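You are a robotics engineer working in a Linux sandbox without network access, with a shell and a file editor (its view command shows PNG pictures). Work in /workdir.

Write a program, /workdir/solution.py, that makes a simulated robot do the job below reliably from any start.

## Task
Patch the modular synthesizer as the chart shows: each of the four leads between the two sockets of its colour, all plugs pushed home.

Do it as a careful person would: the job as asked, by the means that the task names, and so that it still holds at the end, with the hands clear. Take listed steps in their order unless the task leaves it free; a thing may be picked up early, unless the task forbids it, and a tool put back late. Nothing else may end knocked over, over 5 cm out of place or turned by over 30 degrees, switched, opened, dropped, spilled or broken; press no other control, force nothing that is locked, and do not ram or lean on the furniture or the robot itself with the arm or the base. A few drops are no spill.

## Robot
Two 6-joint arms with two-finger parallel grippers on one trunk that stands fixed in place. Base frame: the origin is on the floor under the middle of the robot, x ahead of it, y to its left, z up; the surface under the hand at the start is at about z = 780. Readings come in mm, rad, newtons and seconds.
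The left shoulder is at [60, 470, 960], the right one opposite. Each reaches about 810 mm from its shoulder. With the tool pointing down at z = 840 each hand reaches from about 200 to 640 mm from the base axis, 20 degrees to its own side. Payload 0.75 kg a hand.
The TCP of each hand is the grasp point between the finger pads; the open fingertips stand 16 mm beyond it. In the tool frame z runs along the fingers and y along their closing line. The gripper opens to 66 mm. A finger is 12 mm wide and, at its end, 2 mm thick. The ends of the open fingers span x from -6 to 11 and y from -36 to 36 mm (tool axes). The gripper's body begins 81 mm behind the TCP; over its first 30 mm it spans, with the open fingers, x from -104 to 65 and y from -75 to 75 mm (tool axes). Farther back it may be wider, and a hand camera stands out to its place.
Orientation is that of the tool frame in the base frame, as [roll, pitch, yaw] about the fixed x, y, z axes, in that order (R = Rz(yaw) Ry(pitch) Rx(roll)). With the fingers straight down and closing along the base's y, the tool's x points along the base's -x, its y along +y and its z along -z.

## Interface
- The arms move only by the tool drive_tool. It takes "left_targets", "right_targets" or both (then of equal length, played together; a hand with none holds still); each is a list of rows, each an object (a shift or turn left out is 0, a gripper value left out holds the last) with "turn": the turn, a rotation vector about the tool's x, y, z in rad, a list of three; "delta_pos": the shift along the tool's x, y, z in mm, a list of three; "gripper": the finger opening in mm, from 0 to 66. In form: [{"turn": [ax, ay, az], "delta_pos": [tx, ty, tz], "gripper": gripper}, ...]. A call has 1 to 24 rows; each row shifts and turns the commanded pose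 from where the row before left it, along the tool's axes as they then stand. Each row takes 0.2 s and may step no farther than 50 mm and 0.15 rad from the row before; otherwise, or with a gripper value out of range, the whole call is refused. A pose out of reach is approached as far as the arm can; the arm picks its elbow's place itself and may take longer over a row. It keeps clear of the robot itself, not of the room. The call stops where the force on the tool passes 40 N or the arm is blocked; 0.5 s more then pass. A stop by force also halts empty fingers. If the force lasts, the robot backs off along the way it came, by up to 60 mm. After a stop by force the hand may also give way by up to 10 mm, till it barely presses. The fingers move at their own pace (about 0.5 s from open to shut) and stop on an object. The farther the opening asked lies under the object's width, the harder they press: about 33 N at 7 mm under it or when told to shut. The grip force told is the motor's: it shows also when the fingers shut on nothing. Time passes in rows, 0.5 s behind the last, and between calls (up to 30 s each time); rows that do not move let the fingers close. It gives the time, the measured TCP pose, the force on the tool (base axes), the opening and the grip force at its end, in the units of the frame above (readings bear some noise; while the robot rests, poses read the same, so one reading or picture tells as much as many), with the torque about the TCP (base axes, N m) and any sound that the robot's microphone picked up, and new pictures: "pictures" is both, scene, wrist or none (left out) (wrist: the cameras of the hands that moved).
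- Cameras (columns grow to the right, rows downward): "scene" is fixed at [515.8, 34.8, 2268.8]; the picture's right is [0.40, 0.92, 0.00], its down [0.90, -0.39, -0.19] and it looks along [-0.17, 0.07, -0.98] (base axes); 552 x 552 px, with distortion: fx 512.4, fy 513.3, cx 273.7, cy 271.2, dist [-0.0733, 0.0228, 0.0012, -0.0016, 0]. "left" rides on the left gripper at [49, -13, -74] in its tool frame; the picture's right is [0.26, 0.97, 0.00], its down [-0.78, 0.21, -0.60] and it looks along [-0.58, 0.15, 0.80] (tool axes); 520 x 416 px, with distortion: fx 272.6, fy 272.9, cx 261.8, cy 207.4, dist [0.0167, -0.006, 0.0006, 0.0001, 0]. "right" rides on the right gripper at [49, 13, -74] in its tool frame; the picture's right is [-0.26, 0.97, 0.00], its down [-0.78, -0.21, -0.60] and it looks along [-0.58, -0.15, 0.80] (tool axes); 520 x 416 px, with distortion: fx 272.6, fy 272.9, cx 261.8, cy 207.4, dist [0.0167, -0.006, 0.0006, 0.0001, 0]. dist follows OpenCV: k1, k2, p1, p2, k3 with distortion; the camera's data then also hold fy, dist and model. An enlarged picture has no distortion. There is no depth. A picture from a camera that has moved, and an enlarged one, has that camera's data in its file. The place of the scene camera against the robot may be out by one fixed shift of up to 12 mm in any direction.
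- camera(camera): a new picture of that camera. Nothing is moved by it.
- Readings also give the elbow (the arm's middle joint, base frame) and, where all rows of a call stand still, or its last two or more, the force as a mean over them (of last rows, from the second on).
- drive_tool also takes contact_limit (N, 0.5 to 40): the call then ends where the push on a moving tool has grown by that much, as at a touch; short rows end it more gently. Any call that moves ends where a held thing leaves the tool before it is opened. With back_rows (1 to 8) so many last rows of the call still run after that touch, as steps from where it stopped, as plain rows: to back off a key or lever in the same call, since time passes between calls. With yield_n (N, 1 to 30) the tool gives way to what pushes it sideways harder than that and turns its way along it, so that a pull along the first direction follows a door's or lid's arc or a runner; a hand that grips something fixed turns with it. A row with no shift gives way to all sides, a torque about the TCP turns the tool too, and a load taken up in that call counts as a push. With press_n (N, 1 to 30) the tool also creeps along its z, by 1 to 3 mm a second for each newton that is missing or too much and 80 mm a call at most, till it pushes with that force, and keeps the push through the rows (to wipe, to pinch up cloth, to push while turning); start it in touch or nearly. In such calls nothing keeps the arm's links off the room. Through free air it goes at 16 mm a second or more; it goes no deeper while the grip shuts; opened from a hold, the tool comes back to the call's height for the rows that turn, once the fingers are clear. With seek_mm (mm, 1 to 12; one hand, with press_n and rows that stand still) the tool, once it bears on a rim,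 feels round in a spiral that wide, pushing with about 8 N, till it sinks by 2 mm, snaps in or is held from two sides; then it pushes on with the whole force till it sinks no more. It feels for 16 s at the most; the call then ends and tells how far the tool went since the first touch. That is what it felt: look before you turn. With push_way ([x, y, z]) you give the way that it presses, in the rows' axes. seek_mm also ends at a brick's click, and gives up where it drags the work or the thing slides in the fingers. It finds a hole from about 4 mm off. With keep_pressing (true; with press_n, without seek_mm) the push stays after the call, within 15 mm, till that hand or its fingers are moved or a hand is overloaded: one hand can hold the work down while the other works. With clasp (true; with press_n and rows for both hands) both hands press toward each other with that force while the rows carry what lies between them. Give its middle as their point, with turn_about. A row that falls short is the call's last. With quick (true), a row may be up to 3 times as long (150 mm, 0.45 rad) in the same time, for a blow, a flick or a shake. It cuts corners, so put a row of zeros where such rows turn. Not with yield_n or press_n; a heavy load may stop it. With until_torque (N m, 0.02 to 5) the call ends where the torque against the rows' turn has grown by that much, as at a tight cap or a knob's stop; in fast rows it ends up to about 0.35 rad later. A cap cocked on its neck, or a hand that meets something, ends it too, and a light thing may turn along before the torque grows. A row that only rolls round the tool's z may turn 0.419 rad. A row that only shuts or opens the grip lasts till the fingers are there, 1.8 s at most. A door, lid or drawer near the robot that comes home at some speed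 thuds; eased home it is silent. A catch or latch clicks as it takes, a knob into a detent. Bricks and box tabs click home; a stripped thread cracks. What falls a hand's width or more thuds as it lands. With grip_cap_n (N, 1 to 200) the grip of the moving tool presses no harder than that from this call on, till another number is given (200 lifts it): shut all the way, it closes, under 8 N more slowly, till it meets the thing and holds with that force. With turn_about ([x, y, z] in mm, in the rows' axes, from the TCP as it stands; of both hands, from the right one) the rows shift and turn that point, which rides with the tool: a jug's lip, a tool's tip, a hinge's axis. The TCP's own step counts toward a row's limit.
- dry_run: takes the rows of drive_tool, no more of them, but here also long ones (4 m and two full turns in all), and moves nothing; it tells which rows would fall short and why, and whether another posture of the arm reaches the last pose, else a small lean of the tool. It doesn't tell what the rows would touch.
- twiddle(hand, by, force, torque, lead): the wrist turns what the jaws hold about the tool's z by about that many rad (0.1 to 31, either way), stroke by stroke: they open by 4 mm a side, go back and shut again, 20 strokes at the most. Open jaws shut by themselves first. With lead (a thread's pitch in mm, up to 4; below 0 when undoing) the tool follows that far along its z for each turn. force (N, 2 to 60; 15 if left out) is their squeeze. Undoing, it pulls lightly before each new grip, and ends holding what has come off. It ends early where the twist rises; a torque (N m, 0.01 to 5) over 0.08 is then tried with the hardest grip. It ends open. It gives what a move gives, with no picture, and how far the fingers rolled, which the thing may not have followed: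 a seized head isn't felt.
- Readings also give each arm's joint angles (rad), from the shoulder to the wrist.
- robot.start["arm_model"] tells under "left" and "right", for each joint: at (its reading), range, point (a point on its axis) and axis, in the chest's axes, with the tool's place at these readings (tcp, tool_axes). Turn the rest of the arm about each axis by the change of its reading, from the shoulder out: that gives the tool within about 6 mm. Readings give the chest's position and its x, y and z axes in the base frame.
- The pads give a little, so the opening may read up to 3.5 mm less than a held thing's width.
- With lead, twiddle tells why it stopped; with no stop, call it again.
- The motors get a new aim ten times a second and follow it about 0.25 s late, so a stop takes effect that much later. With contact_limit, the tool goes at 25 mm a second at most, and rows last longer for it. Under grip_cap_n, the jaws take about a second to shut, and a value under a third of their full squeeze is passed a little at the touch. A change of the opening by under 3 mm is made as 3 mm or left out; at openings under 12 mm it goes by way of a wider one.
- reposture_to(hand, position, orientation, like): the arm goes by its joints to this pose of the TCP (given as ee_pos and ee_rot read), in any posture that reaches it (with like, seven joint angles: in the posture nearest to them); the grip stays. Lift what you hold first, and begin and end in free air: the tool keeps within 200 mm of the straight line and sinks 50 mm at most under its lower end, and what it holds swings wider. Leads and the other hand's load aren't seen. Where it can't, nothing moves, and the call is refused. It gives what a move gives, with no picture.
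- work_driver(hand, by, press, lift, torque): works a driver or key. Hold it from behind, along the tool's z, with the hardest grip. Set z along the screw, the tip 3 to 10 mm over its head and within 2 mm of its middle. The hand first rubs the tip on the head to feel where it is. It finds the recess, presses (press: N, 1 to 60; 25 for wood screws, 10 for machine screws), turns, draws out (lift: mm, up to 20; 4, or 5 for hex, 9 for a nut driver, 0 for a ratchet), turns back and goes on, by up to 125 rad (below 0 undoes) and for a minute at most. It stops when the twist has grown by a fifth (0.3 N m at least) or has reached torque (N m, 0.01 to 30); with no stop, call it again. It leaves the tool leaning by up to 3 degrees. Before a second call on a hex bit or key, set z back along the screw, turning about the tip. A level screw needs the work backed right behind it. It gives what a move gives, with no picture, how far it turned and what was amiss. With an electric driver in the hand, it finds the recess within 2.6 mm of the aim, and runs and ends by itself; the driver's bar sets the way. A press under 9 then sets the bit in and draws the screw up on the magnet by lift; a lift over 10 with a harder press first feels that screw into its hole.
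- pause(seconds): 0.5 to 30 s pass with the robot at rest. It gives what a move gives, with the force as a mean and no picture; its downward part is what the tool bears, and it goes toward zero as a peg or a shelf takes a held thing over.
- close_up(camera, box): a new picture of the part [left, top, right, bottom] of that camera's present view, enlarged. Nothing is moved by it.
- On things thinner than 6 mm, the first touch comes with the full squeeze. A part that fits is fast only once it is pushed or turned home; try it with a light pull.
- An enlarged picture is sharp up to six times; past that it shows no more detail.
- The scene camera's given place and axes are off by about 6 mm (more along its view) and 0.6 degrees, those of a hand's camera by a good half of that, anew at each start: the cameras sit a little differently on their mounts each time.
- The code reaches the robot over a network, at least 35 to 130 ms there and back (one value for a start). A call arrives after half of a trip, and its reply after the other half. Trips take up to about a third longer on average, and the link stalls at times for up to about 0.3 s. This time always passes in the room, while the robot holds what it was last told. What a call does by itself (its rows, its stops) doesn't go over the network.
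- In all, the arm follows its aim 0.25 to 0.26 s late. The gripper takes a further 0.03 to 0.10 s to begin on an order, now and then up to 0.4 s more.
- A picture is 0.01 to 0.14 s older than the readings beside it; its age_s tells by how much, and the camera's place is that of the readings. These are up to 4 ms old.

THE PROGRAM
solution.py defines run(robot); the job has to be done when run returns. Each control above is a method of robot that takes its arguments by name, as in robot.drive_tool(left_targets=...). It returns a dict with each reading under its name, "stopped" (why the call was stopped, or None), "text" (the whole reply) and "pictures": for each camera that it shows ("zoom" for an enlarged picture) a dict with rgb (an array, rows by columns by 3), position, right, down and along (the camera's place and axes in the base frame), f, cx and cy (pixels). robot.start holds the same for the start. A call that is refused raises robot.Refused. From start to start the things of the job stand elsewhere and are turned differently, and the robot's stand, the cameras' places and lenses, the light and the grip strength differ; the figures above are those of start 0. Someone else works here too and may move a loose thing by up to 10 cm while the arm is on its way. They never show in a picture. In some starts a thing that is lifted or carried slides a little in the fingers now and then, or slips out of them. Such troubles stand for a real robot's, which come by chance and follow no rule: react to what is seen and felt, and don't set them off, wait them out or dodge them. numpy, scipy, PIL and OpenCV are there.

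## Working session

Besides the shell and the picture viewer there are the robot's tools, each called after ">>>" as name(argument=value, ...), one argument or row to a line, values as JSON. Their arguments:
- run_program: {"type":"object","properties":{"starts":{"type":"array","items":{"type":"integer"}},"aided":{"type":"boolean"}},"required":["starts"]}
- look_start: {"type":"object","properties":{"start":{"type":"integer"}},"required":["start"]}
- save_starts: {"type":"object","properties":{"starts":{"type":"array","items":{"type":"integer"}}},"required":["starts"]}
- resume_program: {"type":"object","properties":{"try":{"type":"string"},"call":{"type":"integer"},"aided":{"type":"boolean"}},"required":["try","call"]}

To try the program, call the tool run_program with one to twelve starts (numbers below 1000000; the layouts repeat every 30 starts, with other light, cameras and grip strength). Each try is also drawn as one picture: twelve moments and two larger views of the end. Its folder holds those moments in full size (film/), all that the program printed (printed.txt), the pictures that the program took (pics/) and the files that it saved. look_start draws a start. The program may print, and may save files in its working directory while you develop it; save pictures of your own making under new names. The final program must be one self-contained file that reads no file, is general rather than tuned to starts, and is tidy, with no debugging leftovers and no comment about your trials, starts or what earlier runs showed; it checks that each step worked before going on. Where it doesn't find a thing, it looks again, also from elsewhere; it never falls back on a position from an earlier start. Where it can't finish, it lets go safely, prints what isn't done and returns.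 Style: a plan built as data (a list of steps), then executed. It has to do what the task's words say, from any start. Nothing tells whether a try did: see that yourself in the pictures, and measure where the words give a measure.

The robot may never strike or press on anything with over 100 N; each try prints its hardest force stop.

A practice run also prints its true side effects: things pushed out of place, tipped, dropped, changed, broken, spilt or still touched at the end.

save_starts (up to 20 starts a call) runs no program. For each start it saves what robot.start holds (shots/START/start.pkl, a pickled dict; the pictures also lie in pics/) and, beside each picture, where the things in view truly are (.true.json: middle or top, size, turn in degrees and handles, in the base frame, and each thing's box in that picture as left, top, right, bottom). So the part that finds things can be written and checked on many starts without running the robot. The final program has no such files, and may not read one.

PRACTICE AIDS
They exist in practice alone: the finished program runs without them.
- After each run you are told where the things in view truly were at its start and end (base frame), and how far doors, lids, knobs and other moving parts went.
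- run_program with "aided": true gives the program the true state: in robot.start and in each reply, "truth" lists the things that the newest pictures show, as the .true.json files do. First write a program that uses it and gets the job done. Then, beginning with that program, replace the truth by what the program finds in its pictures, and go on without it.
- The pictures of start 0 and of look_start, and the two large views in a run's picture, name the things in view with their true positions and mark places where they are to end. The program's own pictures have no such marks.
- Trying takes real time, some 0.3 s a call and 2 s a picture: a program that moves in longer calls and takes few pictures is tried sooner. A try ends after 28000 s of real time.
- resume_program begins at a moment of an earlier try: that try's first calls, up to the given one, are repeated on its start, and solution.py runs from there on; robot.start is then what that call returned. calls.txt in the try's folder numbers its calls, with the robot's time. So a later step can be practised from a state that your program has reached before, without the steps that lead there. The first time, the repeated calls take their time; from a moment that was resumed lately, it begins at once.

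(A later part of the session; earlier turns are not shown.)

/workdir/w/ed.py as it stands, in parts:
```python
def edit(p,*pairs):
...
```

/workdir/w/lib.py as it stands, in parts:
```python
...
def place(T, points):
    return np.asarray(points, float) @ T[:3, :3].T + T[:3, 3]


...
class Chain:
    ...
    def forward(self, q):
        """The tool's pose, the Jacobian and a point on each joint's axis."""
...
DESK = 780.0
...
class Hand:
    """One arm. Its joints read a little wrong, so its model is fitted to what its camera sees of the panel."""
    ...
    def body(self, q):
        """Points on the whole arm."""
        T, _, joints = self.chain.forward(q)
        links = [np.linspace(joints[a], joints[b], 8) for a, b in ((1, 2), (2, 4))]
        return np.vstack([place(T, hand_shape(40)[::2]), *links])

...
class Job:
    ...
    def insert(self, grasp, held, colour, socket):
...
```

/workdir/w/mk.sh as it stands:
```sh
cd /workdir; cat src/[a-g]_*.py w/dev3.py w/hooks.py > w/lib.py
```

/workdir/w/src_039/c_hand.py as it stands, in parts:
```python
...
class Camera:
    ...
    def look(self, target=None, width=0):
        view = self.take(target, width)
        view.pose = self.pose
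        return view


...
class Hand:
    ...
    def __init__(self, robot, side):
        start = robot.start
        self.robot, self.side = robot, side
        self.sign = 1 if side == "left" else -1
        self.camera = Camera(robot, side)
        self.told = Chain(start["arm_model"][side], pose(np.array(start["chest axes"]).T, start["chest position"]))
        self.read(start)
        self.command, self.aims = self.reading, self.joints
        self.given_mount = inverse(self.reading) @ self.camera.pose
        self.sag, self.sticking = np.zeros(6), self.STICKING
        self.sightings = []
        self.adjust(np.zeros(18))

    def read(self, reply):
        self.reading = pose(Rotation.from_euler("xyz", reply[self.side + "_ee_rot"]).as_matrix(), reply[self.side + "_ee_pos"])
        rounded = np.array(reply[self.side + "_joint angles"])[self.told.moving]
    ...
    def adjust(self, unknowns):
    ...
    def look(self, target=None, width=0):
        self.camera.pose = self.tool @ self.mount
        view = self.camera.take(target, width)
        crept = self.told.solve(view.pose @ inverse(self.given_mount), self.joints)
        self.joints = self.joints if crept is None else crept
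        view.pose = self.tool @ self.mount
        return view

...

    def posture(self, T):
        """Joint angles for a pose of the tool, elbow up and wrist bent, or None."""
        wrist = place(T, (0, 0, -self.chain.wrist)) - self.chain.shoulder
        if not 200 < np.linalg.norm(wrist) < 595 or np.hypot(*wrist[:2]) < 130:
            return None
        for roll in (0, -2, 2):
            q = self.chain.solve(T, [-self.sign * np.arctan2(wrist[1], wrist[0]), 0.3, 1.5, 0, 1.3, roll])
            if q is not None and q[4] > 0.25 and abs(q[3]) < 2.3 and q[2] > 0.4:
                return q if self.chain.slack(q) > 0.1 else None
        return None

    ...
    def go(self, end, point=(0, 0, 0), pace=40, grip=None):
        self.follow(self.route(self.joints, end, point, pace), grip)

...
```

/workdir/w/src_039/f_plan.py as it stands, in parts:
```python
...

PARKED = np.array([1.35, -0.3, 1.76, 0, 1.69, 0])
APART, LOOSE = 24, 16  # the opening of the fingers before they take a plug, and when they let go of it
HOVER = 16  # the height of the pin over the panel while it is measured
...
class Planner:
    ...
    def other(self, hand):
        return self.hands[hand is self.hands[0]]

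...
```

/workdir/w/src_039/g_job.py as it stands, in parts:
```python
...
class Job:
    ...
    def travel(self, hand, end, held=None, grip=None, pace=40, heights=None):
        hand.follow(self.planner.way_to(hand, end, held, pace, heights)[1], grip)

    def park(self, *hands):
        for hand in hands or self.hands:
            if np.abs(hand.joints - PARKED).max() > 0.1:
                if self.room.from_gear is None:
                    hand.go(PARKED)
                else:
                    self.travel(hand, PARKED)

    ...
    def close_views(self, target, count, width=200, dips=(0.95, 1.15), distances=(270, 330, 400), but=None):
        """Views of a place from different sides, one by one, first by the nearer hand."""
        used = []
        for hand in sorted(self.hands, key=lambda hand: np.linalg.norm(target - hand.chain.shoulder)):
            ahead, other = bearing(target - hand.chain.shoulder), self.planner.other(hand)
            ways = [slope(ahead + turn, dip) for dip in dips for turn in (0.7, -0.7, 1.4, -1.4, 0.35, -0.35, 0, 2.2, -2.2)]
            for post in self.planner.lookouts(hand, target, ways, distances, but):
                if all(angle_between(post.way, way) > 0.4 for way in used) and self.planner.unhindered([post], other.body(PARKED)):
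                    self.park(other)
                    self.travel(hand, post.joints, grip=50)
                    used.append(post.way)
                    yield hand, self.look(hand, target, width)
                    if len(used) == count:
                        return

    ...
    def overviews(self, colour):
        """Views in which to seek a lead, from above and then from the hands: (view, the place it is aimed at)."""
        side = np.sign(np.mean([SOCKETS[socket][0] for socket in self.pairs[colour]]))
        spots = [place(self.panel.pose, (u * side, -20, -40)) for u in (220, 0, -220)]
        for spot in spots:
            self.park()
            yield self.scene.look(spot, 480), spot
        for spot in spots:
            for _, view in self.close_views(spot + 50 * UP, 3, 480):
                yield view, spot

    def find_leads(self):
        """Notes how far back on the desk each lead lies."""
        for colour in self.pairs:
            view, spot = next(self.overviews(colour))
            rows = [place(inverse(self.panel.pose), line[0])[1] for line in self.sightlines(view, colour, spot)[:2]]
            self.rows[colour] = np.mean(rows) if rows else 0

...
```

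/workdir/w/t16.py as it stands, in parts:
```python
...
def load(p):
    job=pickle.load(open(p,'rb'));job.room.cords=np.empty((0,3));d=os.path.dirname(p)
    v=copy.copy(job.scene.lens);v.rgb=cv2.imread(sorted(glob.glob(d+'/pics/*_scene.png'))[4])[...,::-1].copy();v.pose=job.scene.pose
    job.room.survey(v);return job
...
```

View /tmp/m.png

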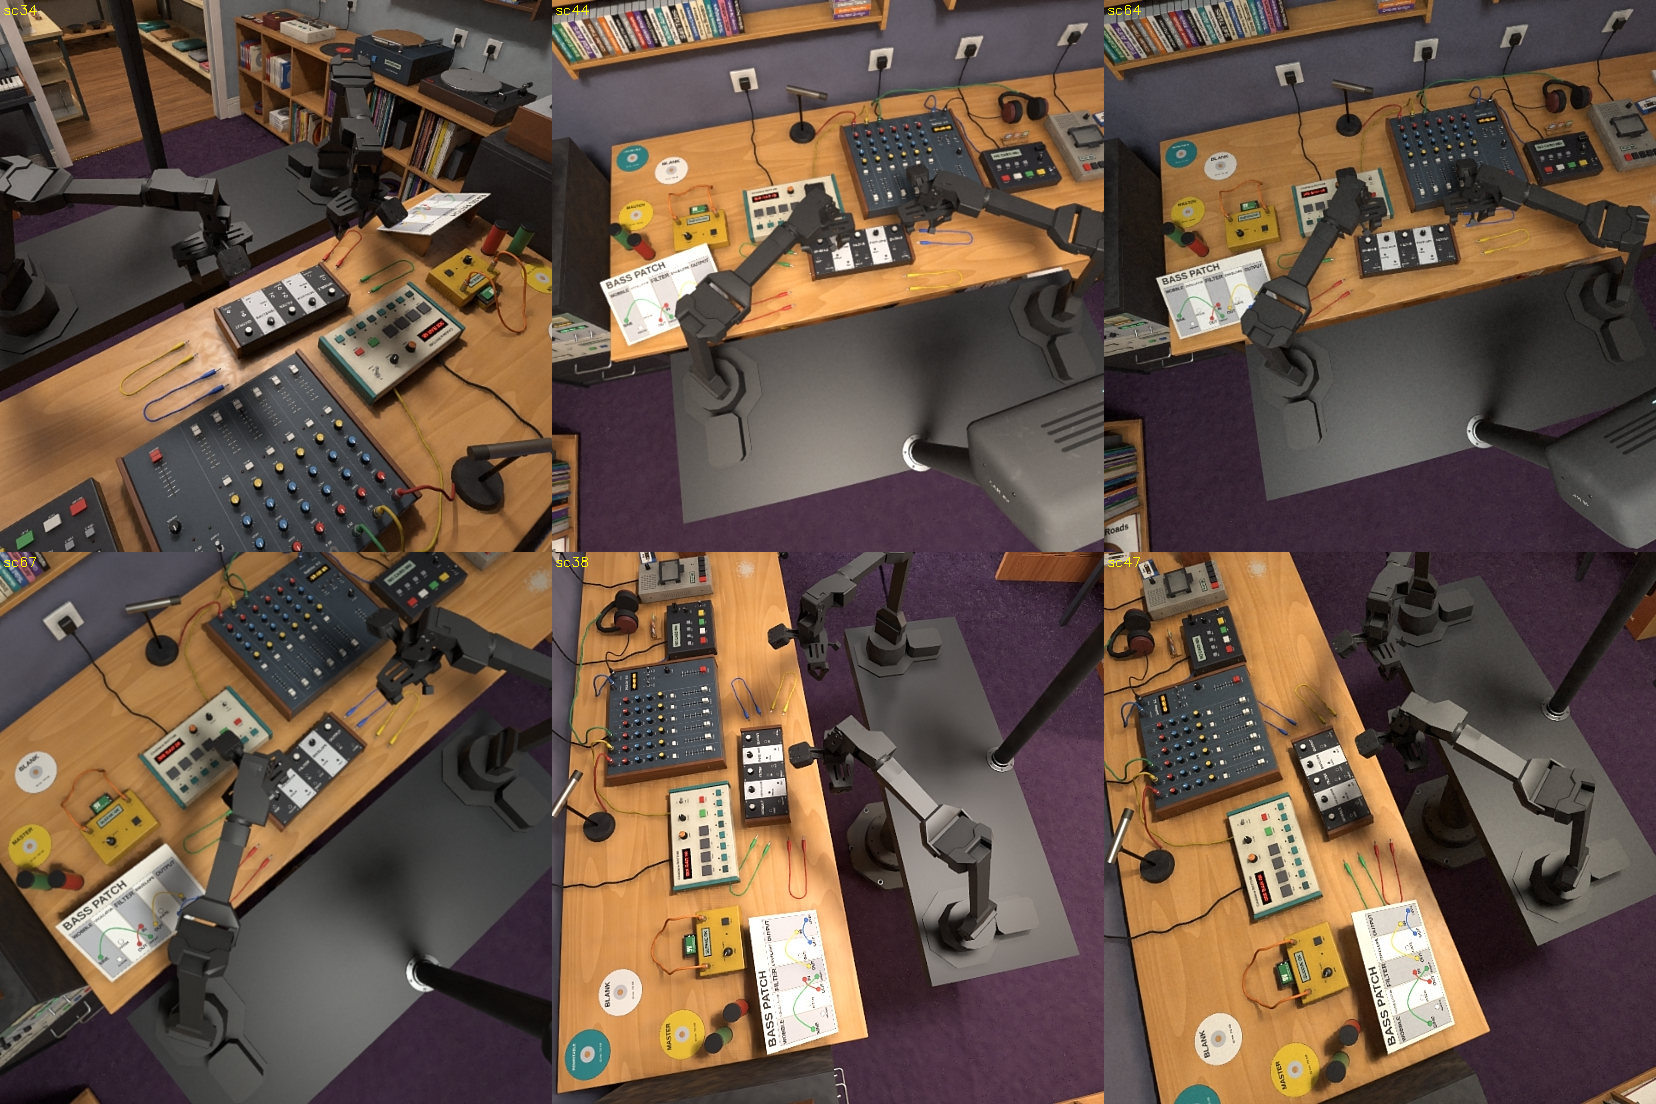

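>>> save_starts(
  starts=[92,93,94,95,96,97,98,99,100,101,102,103,104,105,106,107,108,109,120,121],
)

```text
shots/92: start.pkl, pics/000_scene.true.json, pics/000_right.true.json, pics/000_left.true.json
shots/93: start.pkl, pics/000_scene.true.json, pics/000_right.true.json, pics/000_left.true.json
shots/94: start.pkl, pics/000_scene.true.json, pics/000_right.true.json, pics/000_left.true.json
shots/95: start.pkl, pics/000_scene.true.json, pics/000_right.true.json, pics/000_left.true.json
shots/96: start.pkl, pics/000_scene.true.json, pics/000_right.true.json, pics/000_left.true.json
shots/97: start.pkl, pics/000_scene.true.json, pics/000_right.true.json, pics/000_left.true.json
shots/98: start.pkl, pics/000_scene.true.json, pics/000_right.true.json, pics/000_left.true.json
shots/99: start.pkl, pics/000_scene.true.json, pics/000_right.true.json, pics/000_left.true.json
shots/100: start.pkl, pics/000_scene.true.json, pics/000_right.true.json, pics/000_left.true.json
shots/101: start.pkl, pics/000_scene.true.json, pics/000_right.true.json, pics/000_left.true.json
shots/102: start.pkl, pics/000_scene.true.json, pics/000_right.true.json, pics/000_left.true.json
shots/103: start.pkl, pics/000_scene.true.json, pics/000_right.true.json, pics/000_left.true.json
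shots/104: start.pkl, pics/000_scene.true.json, pics/000_right.true.json, pics/000_left.true.json
shots/105: start.pkl, pics/000_scene.true.json, pics/000_right.true.json, pics/000_left.true.json
shots/106: start.pkl, pics/000_scene.true.json, pics/000_right.true.json, pics/000_left.true.json
shots/107: start.pkl, pics/000_scene.true.json, pics/000_right.true.json, pics/000_left.true.json
shots/108: start.pkl, pics/000_scene.true.json, pics/000_right.true.json, pics/000_left.true.json
shots/109: start.pkl, pics/000_scene.true.json, pics/000_right.true.json, pics/000_left.true.json
shots/120: start.pkl, pics/000_scene.true.json, pics/000_right.true.json, pics/000_left.true.json
shots/121: start.pkl, pics/000_scene.true.json, pics/000_right.true.json, pics/000_left.true.json
```

>>> save_starts(
  starts=[122,123,124,125,126,127,128,129,130,131,132,133,134,135,136,137,138,139,150,151],
)

```text
shots/122: start.pkl, pics/000_scene.true.json, pics/000_right.true.json, pics/000_left.true.json
shots/123: start.pkl, pics/000_scene.true.json, pics/000_right.true.json, pics/000_left.true.json
shots/124: start.pkl, pics/000_scene.true.json, pics/000_right.true.json, pics/000_left.true.json
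shots/125: start.pkl, pics/000_scene.true.json, pics/000_right.true.json, pics/000_left.true.json
shots/126: start.pkl, pics/000_scene.true.json, pics/000_right.true.json, pics/000_left.true.json
shots/127: start.pkl, pics/000_scene.true.json, pics/000_right.true.json, pics/000_left.true.json
shots/128: start.pkl, pics/000_scene.true.json, pics/000_right.true.json, pics/000_left.true.json
shots/129: start.pkl, pics/000_scene.true.json, pics/000_right.true.json, pics/000_left.true.json
shots/130: start.pkl, pics/000_scene.true.json, pics/000_right.true.json, pics/000_left.true.json
shots/131: start.pkl, pics/000_scene.true.json, pics/000_right.true.json, pics/000_left.true.json
shots/132: start.pkl, pics/000_scene.true.json, pics/000_right.true.json, pics/000_left.true.json
shots/133: start.pkl, pics/000_scene.true.json, pics/000_right.true.json, pics/000_left.true.json
shots/134: start.pkl, pics/000_scene.true.json, pics/000_right.true.json, pics/000_left.true.json
shots/135: start.pkl, pics/000_scene.true.json, pics/000_right.true.json, pics/000_left.true.json
shots/136: start.pkl, pics/000_scene.true.json, pics/000_right.true.json, pics/000_left.true.json
shots/137: start.pkl, pics/000_scene.true.json, pics/000_right.true.json, pics/000_left.true.json
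shots/138: start.pkl, pics/000_scene.true.json, pics/000_right.true.json, pics/000_left.true.json
shots/139: start.pkl, pics/000_scene.true.json, pics/000_right.true.json, pics/000_left.true.json
shots/150: start.pkl, pics/000_scene.true.json, pics/000_right.true.json, pics/000_left.true.json
shots/151: start.pkl, pics/000_scene.true.json, pics/000_right.true.json, pics/000_left.true.json
```

>>> save_starts(
  starts=[152,153,154,155,156,157,158,159,160,161,162,163,164,165,166,167,168,169,180,181],
)

```text
shots/152: start.pkl, pics/000_scene.true.json, pics/000_right.true.json, pics/000_left.true.json
shots/153: start.pkl, pics/000_scene.true.json, pics/000_right.true.json, pics/000_left.true.json
shots/154: start.pkl, pics/000_scene.true.json, pics/000_right.true.json, pics/000_left.true.json
shots/155: start.pkl, pics/000_scene.true.json, pics/000_right.true.json, pics/000_left.true.json
shots/156: start.pkl, pics/000_scene.true.json, pics/000_right.true.json, pics/000_left.true.json
shots/157: start.pkl, pics/000_scene.true.json, pics/000_right.true.json, pics/000_left.true.json
shots/158: start.pkl, pics/000_scene.true.json, pics/000_right.true.json, pics/000_left.true.json
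shots/159: start.pkl, pics/000_scene.true.json, pics/000_right.true.json, pics/000_left.true.json
shots/160: start.pkl, pics/000_scene.true.json, pics/000_right.true.json, pics/000_left.true.json
shots/161: start.pkl, pics/000_scene.true.json, pics/000_right.true.json, pics/000_left.true.json
shots/162: start.pkl, pics/000_scene.true.json, pics/000_right.true.json, pics/000_left.true.json
shots/163: start.pkl, pics/000_scene.true.json, pics/000_right.true.json, pics/000_left.true.json
shots/164: start.pkl, pics/000_scene.true.json, pics/000_right.true.json, pics/000_left.true.json
shots/165: start.pkl, pics/000_scene.true.json, pics/000_right.true.json, pics/000_left.true.json
shots/166: start.pkl, pics/000_scene.true.json, pics/000_right.true.json, pics/000_left.true.json
shots/167: start.pkl, pics/000_scene.true.json, pics/000_right.true.json, pics/000_left.true.json
shots/168: start.pkl, pics/000_scene.true.json, pics/000_right.true.json, pics/000_left.true.json
shots/169: start.pkl, pics/000_scene.true.json, pics/000_right.true.json, pics/000_left.true.json
shots/180: start.pkl, pics/000_scene.true.json, pics/000_right.true.json, pics/000_left.true.json
shots/181: start.pkl, pics/000_scene.true.json, pics/000_right.true.json, pics/000_left.true.json
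```

```bash
cat > /workdir/w/pk.py <<'E'
import sys;sys.path.insert(0,'/workdir/w')
from lib import *
import glob,json
class R: pass
for d in sorted(glob.glob('/workdir/shots/*'),key=lambda s:int(s.split('/')[-1])):
    s=pickle.load(open(d+'/start.pkl','rb'));p=s['pictures']['scene'];eye=np.array(p['position'])
    r=R();r.start=s;out=[]
    for side in('left','right'):
        h=Hand(r,side);xs=[]
        for t in (1.35,1.5,1.65,1.8,1.95,2.1):
            b=h.body(np.r_[t,-0.3,1.76,0,1.69,0]);sh=eye+(b-eye)*((DESK-eye[2])/(b[:,2:]-eye[2]));xs.append(sh[:,0].max())
        out.append(np.round(xs).astype(int))
    if out[0][0]>170 or out[1][0]>170 or p['along'][2]>-.9: print(d.split('/')[-1],eye.round(),np.array(p['along']).round(2),round(p['f']),*out)
print(h.chain.forward(np.r_[1.35,-0.3,1.76,0,1.69,0]))
E
cd /tmp; python /workdir/w/pk.py
```

```text
34 [ 840. -298. 1584.] [-0.56  0.38 -0.74] 387 [-165 -165 -165 -165 -165 -165] [-165 -165 -165 -165 -165 -165]
44 [ -95.  224. 1900.] [ 0.37 -0.08 -0.93] 384 [396 313 237 191 199 206] [396 313 237 191 199 206]
64 [ -38.  262. 1928.] [ 0.31 -0.07 -0.95] 377 [332 256 195 144 152 159] [332 256 195 144 152 159]
67 [ 133.  166. 1931.] [ 0.16 -0.14 -0.98] 448 [233 168 107  51  47  47] [233 168 107  50  46  46]
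99 [  -1.  291. 2303.] [ 0.2  -0.12 -0.97] 544 [268 210 156 106 106 112] [268 210 156 106 106 112]
122 [ 805.  386. 1766.] [-0.45 -0.32 -0.84] 430 [-107 -107 -107 -107 -107 -107] [-107 -107 -107 -107 -107 -107]
134 [ 125.  276. 1953.] [ 0.16 -0.14 -0.98] 412 [236 172 111  55  49  49] [236 172 111  55  48  48]
155 [ 182.  326. 1942.] [ 0.23 -0.26 -0.94] 475 [207 143  82  38  38  38] [207 143  82  37  37  37]
159 [ -19.  382. 2287.] [ 0.22 -0.19 -0.96] 567 [275 217 163 112 115 121] [274 217 162 112 114 121]
(array([[  -0.22,   -0.98,   -0.  ,  118.09],
       [  -0.98,    0.22,   -0.01, -211.58],
       [   0.01,    0.  ,   -1.  , 1097.72],
       [   0.  ,    0.  ,    0.  ,    1.  ]]), array([[-258.33,   30.17,  -36.51, -193.52,  -43.78,   -0.01],
       [  58.08,  134.28, -162.5 ,   43.49, -194.9 ,   -0.03],
       [   0.  , -264.78, -296.57,   -0.06,    1.61,    0.  ],
       [   0.  ,   -0.98,   -0.98,    0.22,   -0.98,   -0.  ],
       [   0.  ,    0.22,    0.22,    0.97,    0.22,   -0.01],
       [   1.  ,    0.  ,    0.  ,    0.11,    0.  ,   -1.  ]]), array([[  60.01, -469.91,  912.  ],
       [  60.01, -469.91,  960.1 ],
       [  53.05, -500.93, 1264.27],
       [  96.58, -307.01, 1286.41],
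       [ 118.43, -210.01, 1297.47],
       [ 118.23, -210.8 , 1192.75]]))
```

```bash
cd /workdir; cat > /tmp/e1.py <<'E'
import sys;sys.path.insert(0,'/workdir/w')
from ed import edit
edit('src/c_hand.py',
("""        self.adjust(np.zeros(18))

""","""        self.adjust(np.zeros(18))
        self.parked = self.parking(np.array(start["pictures"]["scene"]["position"]))

"""),
("""    def posture(self, T):
""",'''    def parking(self, eye):
        """A folded posture, turned back just so far that the arm hides nothing of the desk from an eye above."""
        def hiding(q):
            body = self.body(q)
            shadow = eye + (body - eye) * (DESK - eye[2]) / (body[:, 2:] - eye[2])
            return max(140, shadow[:, 0].max())

        return min((np.array([turn, -0.3, 1.76, 0, 1.69, 0]) for turn in (1.35, 1.5, 1.65, 1.8)), key=hiding)

    def posture(self, T):
'''))
edit('src/f_plan.py',("PARKED = np.array([1.35, -0.3, 1.76, 0, 1.69, 0])\n",""))
edit('src/g_job.py',
("np.abs(hand.joints - PARKED)","np.abs(hand.joints - hand.parked)"),
("hand.go(PARKED)","hand.go(hand.parked)"),
("self.travel(hand, PARKED)","self.travel(hand, hand.parked)"),
("other.body(PARKED)","other.body(other.parked)"),
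(("        spots = [place(self.panel.pose, (u * side, -20, -40))","    def find_leads"),
'''        for u in (220, 0, -220):
            spot = place(self.panel.pose, (u * side, -20, -40))
            self.park()
            yield self.scene.look(spot, 480), spot
        for u, v in itertools.product((250, 0, -250), (-110, 10)):
            spot = place(self.panel.pose, (u * side, v, -40))
            for _, view in self.close_views(spot + 30 * UP, 2, 480, distances=(400, 330, 270)):
                yield view, spot

'''))
E
cat w/ed.py; python /tmp/e1.py; grep -n "PARKED" src/*.py; sed -n '/def overviews/,/def note_filled/p' src/g_job.py; for k in 12 13 17 18 19 35 39; do sh w/s.sh runs/039_start$k | cut -c1-420; done
```

```text
def edit(p,*pairs):
    p='/workdir/'+p;s=open(p).read()
    for a,b in pairs:
        if isinstance(a,tuple):
            i=s.index(a[0]);j=s.index(a[1],i) if a[1] else len(s);s=s[:i]+b+s[j:]
        else:
            assert s.count(a)==1,(s.count(a),a);s=s.replace(a,b)
    open(p,'w').write(s)
    def overviews(self, colour):
        """Views in which to seek a lead, from above and then from the hands: (view, the place it is aimed at)."""
        side = np.sign(np.mean([SOCKETS[socket][0] for socket in self.pairs[colour]]))
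        for u in (220, 0, -220):
            spot = place(self.panel.pose, (u * side, -20, -40))
            self.park()
            yield self.scene.look(spot, 480), spot
        for u, v in itertools.product((250, 0, -250), (-110, 10)):
            spot = place(self.panel.pose, (u * side, v, -40))
            for _, view in self.close_views(spot + 30 * UP, 2, 480, distances=(400, 330, 270)):
                yield view, spot

    def find_leads(self):
        """Notes how far back on the desk each lead lies."""
        for colour in self.pairs:
            view, spot = next(self.overviews(colour))
            rows = [place(inverse(self.panel.pose), line[0])[1] for line in self.sightlines(view, colour, spot)[:2]]
            self.rows[colour] = np.mean(rows) if rows else 0

    def note_filled(self, colour, socket):
== runs/039_start12 s1 [389. 13. 830.] -3 r-51 g88 y-5 b108
r fil.in #43: s2 (-241,-72,-46>1.0,-0.3,-0.0) (-230,-29,-46>1.0,-0.2,0.0) L1 B45 c2.6 n0.0 az24 [0 0 34] h127 v-30 0.0+0.0 h0.5
r osc.out #102: s3 (-192,-44,-33>-0.5,-0.6,-0.7) L0 A52 c0.7 n0.0 az-108 [0 0 34] h127 v-40 0.0+0.0 h0.4
y fil.out #169: s4 (265,15,-44>-1.0,-0.3,-0.0) (277,-27,-44>-1.0,-0.3,-0.0) R0 A52 c1.4 n0.0 az-12 [0 0 34] h127 v-27 0.0+0.0 h0.8 h0.4
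y out.in #278: s5 (202,-13,-31>0.7,-0.3,-0.7) R0 A45 c0.5 n0.0 az96 [0 0 34] h127 v-12 0.0+0.0 h0.4
g fil.sweep #351: s6 (-221,69,-44>0.9,0.3,-0.0) (-235,111,-44>0.9,0.3,-0.0) L1 A52 c4.5 n0.0 az36 [-7 -55 57] h150 v-97 0.0+0.0 h0.5
g wob.sine #422: s7 (-174,24,-27>-0.4,0.4,-0.8) L0 A60 c1.5 n0.0 az-108 [0 0 34] h127 v-12 0.0+0.0 h0.7
b env.out #495: s8 (203,87,-44>-0.9,0.3,-0.0) (217,129,-44>-0.9,0.3,-0.0) R1 B38 c3.2 n0.0 az-24 [0 0 34] h127 v-40 0.0+0.0 SLIP@send;
b env.out #531: s9 (208,129,-44>-1.0,0.2,0.0) (203,87,-43>-1.0,0.2,-0.0) R0 A60 c6.2 n0.0 az-12 [-9 -55 57] h150 v-95 0.0+0.0 h0.6
b out.level #605: s10 NG CORD 345.0 [167. 32. -52.]; SH c2 b74 R B75 to [220 -31 27.6 s11 (228,11,-37>0.9,-0.3,-0.4) R0 B60 c2.5 n0.0 az132 [0 0 34] h127 v-40 0.0+0.0 h0.4
inspect #716: s12 hinf h0.7 h0.2 hinf h0.5 hinf hinf h0.7 h0.4 h0.1 h-0.1 h0.5
== runs/039_start13 s1 [505. -130. 830.] 0 r-29 g85 y-42 b50
y fil.out #41: s2 (215,-21,-44>-1.0,-0.2,-0.0) (226,-63,-44>-1.0,-0.2,-0.0) R0 A52 c1.0 n0.0 az-36 [0 0 34] h127 v-27 0.0+0.0 h0.6
y out.in #107: s3 (190,-57,-31>0.5,-0.6,-0.7) R0 A52 c0.6 n0.0 az96 [0 0 34] h127 v-39 0.0+0.0 h0.3
r fil.in #175: s4 (-217,-50,-46>1.0,-0.2,0.0) (-211,-7,-46>1.0,-0.1,-0.0) L1 A52 c5.7 n0.0 az-36 [0 0 34] h127 v-12 0.0+0.0 h0.3
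r osc.out #245: s5 (-181,-33,-30>-0.4,-0.6,-0.8) L0 A52 c1.0 n0.0 az-84 [0 0 34] h127 v-40 0.0+0.0 h0.5
b env.out #309: s6 (244,72,-44>-1.0,-0.2,-0.0) (253,29,-44>-1.0,-0.2,-0.0) R0 B52 c2.8 n0.0 az-24 [-23 -51 57] h150 v-90 0.0+0.0 h0.3
b out.level #386: s7 (192,12,-30>0.6,-0.3,-0.7) R0 A60 c1.7 n0.0 az60 [0 0 34] h127 v-40 0.0+0.0 h6.0 h5.6 h5.8 h5.6 h5.8
reseat b out.level: s8 (132,-40,19>0.0,0.0,-1.0) R0 A52 c0.7 n0.0 az132 h0.5
g fil.sweep #520: s9 (-242,107,-45>1.0,-0.1,0.0) (-247,63,-45>1.0,-0.1,-0.0) L0 B60 c9.0 n0.0 az-24 SH c6 b0 L A75 to [-220 -40 -42. s10 (-239,103,-44>0.8,0.6,0.0) (-217,-42,-45>1.0,-0.2,-0.0) L0 B52 c4.7 n0.0 az-24 [-23 -51 57] h150 v-92 0.0+0.0 h0.1
g wob.sine #630: s11 (-174,-50,-27>-0.5,-0.3,-0.8) L0 A52 c0.8 n0.0 az-84 [0 0 34] h127 v-42 0.0+0.0 h0.3
inspect #700: s12 hinf hinf hinf h0.1 h0.1 h0.3 h0.3 hinf h0.6 h0.5 h0.4 h0.6
== runs/039_start17 s1 [531. -29. 830.] 3 r-62 g29 y-70 b58
y fil.out #41: s2 (233,-91,-45>-1.0,-0.3,-0.0) (221,-48,-44>-1.0,-0.3,-0.0) R1 A52 c1.2 n0.0 az-12 [0 0 34] h127 v-49 0.0+0.0 h0.6
y out.in #111: s3 (186,-62,-30>0.4,-0.6,-0.7) R0 A45 c0.5 n0.0 az72 [0 0 34] h127 v-53 0.0+0.0 h0.5
r fil.in #184: s4 (-239,-40,-45>1.0,-0.2,-0.0) (-249,-83,-46>1.0,-0.2,0.0) L0 B45 c3.0 n0.0 az-0 [0 0 34] h127 v-41 0.0+0.0 h0.2
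r osc.out #261: s5 (-187,-41,-31>-0.4,-0.6,-0.7) L0 A45 c0.5 n0.0 az-84 [0 0 34] h127 v-39 0.0+0.0 h0.3
g fil.sweep #328: s6 (-250,8,-46>1.0,0.1,0.0) (-254,52,-45>1.0,0.1,0.0) L1 B52 c2.8 n0.0 az-0 [-3 -56 57] h150 v-97 0.0+0.0 h0.0
g wob.sine #397: s7 (-175,-16,-27>-0.5,-0.2,-0.8) L0 A52 c0.5 n0.0 az-96 [0 0 34] h127 v-12 0.0+0.0 h0.3
b env.out #470: s8 CAUGHT 25 26 4.0 4.0; CAUGHT 11 12 4.0 4.0; (251,40,-44>-0.8,-0.5,-0.0) (228,77,-44>-0.8,-0.5,-0.0) R0 B60 c12.4 n0.0 az-12 SH c3 b0 R B90 to [250 -0 -42. s9 (248,0,-43>-1.0,0.2,-0.0) R0 B52 c1.9 n0.0 az0 [0 0 34] h127 v-40 0.0+0.0 h1.2 h0.5
b out.level #589: s10 (275,69,-41>0.5,0.8,-0.2) R0 A60 c1.3 n0.0 az108 [0 0 34] h127 v-40 0.0+0.0 h0.4
inspect #695: s11 h0.3 h0.3 h0.3 h0.5 h0.3 hinf h0.4 h0.4 h0.3
== runs/039_start18 s1 [417. -36. 830.] -6 r-48 g43 y35 b117
r fil.in #42: s2 (-248,-29,-44>0.9,-0.3,-0.0) (-263,-66,-45>0.9,-0.3,0.0) L0 B52 c1.5 n0.0 az12 [0 0 34] h127 v-30 0.0+0.0 h-0.1
r osc.out #96: s3 (-217,-35,-35>-0.7,-0.4,-0.5) L0 A52 c1.0 n0.0 az-96 [0 0 34] h127 v-41 0.0+0.0 h0.5
y fil.out #154: s4 (283,14,-44>-1.0,-0.2,-0.0) (272,57,-44>-1.0,-0.2,0.0) R1 A52 c1.2 n0.0 az-24 [0 0 34] h127 v-27 0.0+0.0 h0.3
y out.in #228: s5 (202,12,-30>0.7,-0.2,-0.7) R0 A45 c0.4 n0.0 az96 [0 0 34] h127 v-12 0.0+0.0 h-0.0
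g fil.sweep #325: s6 (-192,32,-44>0.4,0.9,-0.0) (-260,64,-44>0.3,1.0,-0.0) L1 B60 c5.5 n0.0 az-36 [-28 -48 57] h150 v-90 0.0+0.0 h0.5
g wob.sine #392: s7 NG CORD 180.0 [-139. -24. 100.]; SH c5 b164 L A75 to [-114 -41 55.7 s8 (-188,-68,-38>-0.3,-0.8,-0.4) L0 A52 c0.9 n0.0 az-120 [0 0 34] h127 v-51 0.0+0.0 h0.6
b env.out #514: s9 (201,140,-44>-1.0,-0.2,-0.0) (209,96,-44>-1.0,-0.2,-0.0) R0 B60 c3.7 n0.0 az-36 [0 0 34] h127 v-40 0.0+0.0 h0.3
b out.level #589: s10 NG CORD 345.0 [171. 59. -49.]; SH c3 b104 R B75 to [192 -62 24.4 s11 (240,7,-40>0.7,0.7,-0.3) R0 B52 c1.6 n0.0 az132 [0 0 34] h127 v-40 0.0+0.0 h0.3
inspect #698: s12 h1.1 hinf h0.5 hinf h0.6 h0.5 h0.7 hinf h0.0 h0.3 h0.3 h0.5
== runs/039_start19 s1 [503. -38. 830.] -3 r-106 g-5 y-119 b53
y fil.out #41: s2 (146,-141,-45>-1.0,-0.1,-0.0) (142,-97,-45>-1.0,-0.1,-0.0) R1 B38 c3.9 n0.1 az-24 [0 0 34] h127 v-100 0.0+0.0 the plug sits badly in the fingers@over;
y fil.out #82: s3 (131,-160,-46>-1.0,-0.0,-0.0) (146,-100,-44>-0.9,-0.4,-0.1) R1 A60 c4.5 n0.0 az-12 [0 0 34] h127 v-109 0.0+0.0 h1.0 h0.4
y out.in #154: s4 (107,-158,-40>-0.0,-0.9,-0.4) R0 A60 c1.2 n0.0 az-36 [0 0 34] h127 v-143 0.0+0.0 h0.3
r fil.in #216: s5 (-226,-85,-45>0.9,-0.4,-0.0) (-243,-127,-46>0.9,-0.5,-0.0) L0 A52 c2.1 n0.0 az-12 [0 0 34] h127 v-86 0.0+0.0 h-0.1
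r osc.out #289: s6 (-184,-64,-32>-0.3,-0.7,-0.7) L0 A45 c0.5 n0.0 az-84 [0 0 34] h127 v-48 0.0+0.0 h0.5
g fil.sweep #359: s7 (-216,39,-45>1.0,0.2,0.0) (-211,-10,-45>1.0,0.1,0.0) L0 A52 c2.2 n0.0 az-0 [3 -56 57] h150 v-97 0.0+0.0 h0.2
g wob.sine #427: s8 (-176,-21,-27>-0.5,-0.2,-0.8) L0 A60 c1.1 n0.0 az-96 [0 0 34] h127 v-12 0.0+0.0 h0.4
b env.out #495: s9 (247,32,-44>-1.0,-0.2,0.0) (237,75,-44>-1.0,-0.2,0.0) R1 B60 c4.1 n0.0 az-24 [-20 -52 57] h150 v-92 0.0+0.0 h0.6
b out.level #566: s10 NG CORD 345.0 [200. 5. -44.]; SH c1 b44 R A75 to [227 -24 -7. s11 (243,10,-35>0.8,0.2,-0.6) R0 A45 c1.1 n0.0 az0 [0 0 34] h127 v-40 0.0+0.0 h0.4
inspect #686: s12 h0.3 h0.3 hinf h0.5 h0.4 hinf h0.5 h-0.0 h0.3 h0.5
== runs/039_start35 s1 [533. -73. 830.] 9 r-9 g105 y-105 b6
y fil.out #42: s2 (239,-126,-44>-1.0,0.1,0.0) (242,-82,-44>-1.0,0.1,0.0) R1 A52 c1.0 n0.0 az-24 [0 0 34] h127 v-82 0.0+0.0 h0.7
y out.in #105: s3 (186,-85,-33>0.4,-0.7,-0.6) R0 A52 c0.7 n0.0 az96 [0 0 34] h127 v-72 0.0+0.0 h0.4
r fil.in #162: s4 (-255,-31,-45>1.0,-0.1,0.0) (-251,12,-45>1.0,-0.1,0.0) L1 B52 c3.8 n0.0 az-24 [0 0 34] h127 v-12 0.0+0.0 h0.6
r osc.out #229: s5 (-189,-15,-30>-0.5,-0.4,-0.7) L0 A52 c0.7 n0.0 az-84 [0 0 34] h127 v-40 0.0+0.0 h0.2
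b env.out #294: s6 (236,26,-44>-0.9,0.4,0.0) (218,-13,-44>-0.9,0.4,0.0) R0 A52 c2.9 n0.0 az-24 [0 0 34] h127 v-40 0.0+0.0 h0.8 h0.4
b out.level #367: s7 NG CORD 350.0 [180. -17. -52.]; SH c1 b74 R B75 to [209 -43 8.7 s8 (247,-5,-41>0.7,0.6,-0.3) R0 B52 c1.6 n0.0 az108 [0 0 34] h127 v-40 0.0+0.0 h0.4
g fil.sweep #477: s9 (-216,83,-44>1.0,0.1,0.0) (-221,127,-44>1.0,0.1,0.0) L1 B52 c5.0 n0.0 az-24 [-30 -47 57] h150 v-88 0.0+0.0 h0.4
g wob.sine #547: s10 (-170,39,-27>-0.4,0.5,-0.8) L0 A45 c2.8 n0.0 az-72 [0 0 34] h127 v-12 0.0+0.0 h0.4
inspect #619: s11 h0.8 h0.8 hinf h0.4 h0.3 h1.1 h0.3 h0.4 hinf hinf hinf h1.4 hinf h0.3 h0.4 h0.1
== runs/039_start39 s1 [322. -26. 830.] 0 r-5 g94 y-12 b76
y fil.out #42: s2 (247,-33,-43>-1.0,-0.1,0.0) (241,10,-43>-1.0,-0.1,-0.0) R1 A52 c1.9 n0.0 az-48 [0 0 34] h127 v-27 0.0+0.0 h0.5
y out.in #105: s3 (202,-30,-32>0.6,-0.5,-0.6) R0 A52 c0.7 n0.0 az108 [0 0 34] h127 v-14 0.0+0.0 h0.6
r fil.in #200: s4 (-224,-26,-45>0.9,-0.3,-0.0) (-213,16,-45>0.9,-0.3,-0.0) L1 A52 c3.4 n0.0 az-36 [0 0 34] h127 v-12 0.0+0.0 h0.5
r osc.out #274: s5 (-196,-17,-31>-0.6,-0.4,-0.7) L0 A45 c0.5 n0.0 az-108 [0 0 34] h127 v-39 0.0+0.0 h0.5
b env.out #348: s6 (247,55,-44>-1.0,-0.1,-0.0) (243,99,-44>-1.0,-0.1,-0.0) R1 A60 c9.0 n0.0 az84 SH c3 b0 R B90 to [250 -0 -42. s7 (248,-2,-44>-1.0,-0.1,-0.0) (242,96,-44>-1.0,0.2,-0.0) R1 A52 c7.3 n0.0 az84 [55 -6 57] h150 v-45 0.0+0.0 h0.4
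b out.level #456: s8 (206,-12,-33>0.7,-0.4,-0.6) R0 A60 c1.3 n0.0 az120 [0 0 34] h127 v-40 0.0+0.0 h0.4
g wob.sine #535: s9 (-209,109,-44>0.2,1.0,-0.0) (-163,79,-44>0.3,1.0,-0.1) L0 B60 c7.1 n0.4 az-132 SH NONE CORD 350.0 [-162. 92. -34.]; SH c3 b49 L B90 to [-269 -0 -42. s10 (-219,0,-44>1.0,-0.1,-0.1) (-227,42,-44>0.8,0.6,-0.0) L1 A52 c5.2 n0.0 az36 [0 0 34] h127 v-12 0.0+0.2 h0.5
g fil.sweep #655: s11 (-207,6,-23>-0.3,-0.2,-0.9) L0 A38 c0.5 n0.0 az-24 [-23 -51 57] h150 v-92 0.0+0.0 h0.4
inspect #733: s12 h0.5 h0.2 h0.4 hinf h0.4 h0.4 h0.4 h0.5 h0.5
```

```bash
cd /workdir; sh w/mk.sh; cp w/full.py solution.py; cat solution.py; cp -r src w/src_040; cd /tmp; python /workdir/w/t16.py 2>&1 | tail -5
```

```text
import sys;sys.path.insert(0,'/workdir/w')
from lib import run
Traceback (most recent call last):
  File "/workdir/w/t16.py", line 22, in <module>
    h.joints=PARKED
             ^^^^^^
NameError: name 'PARKED' is not defined
```

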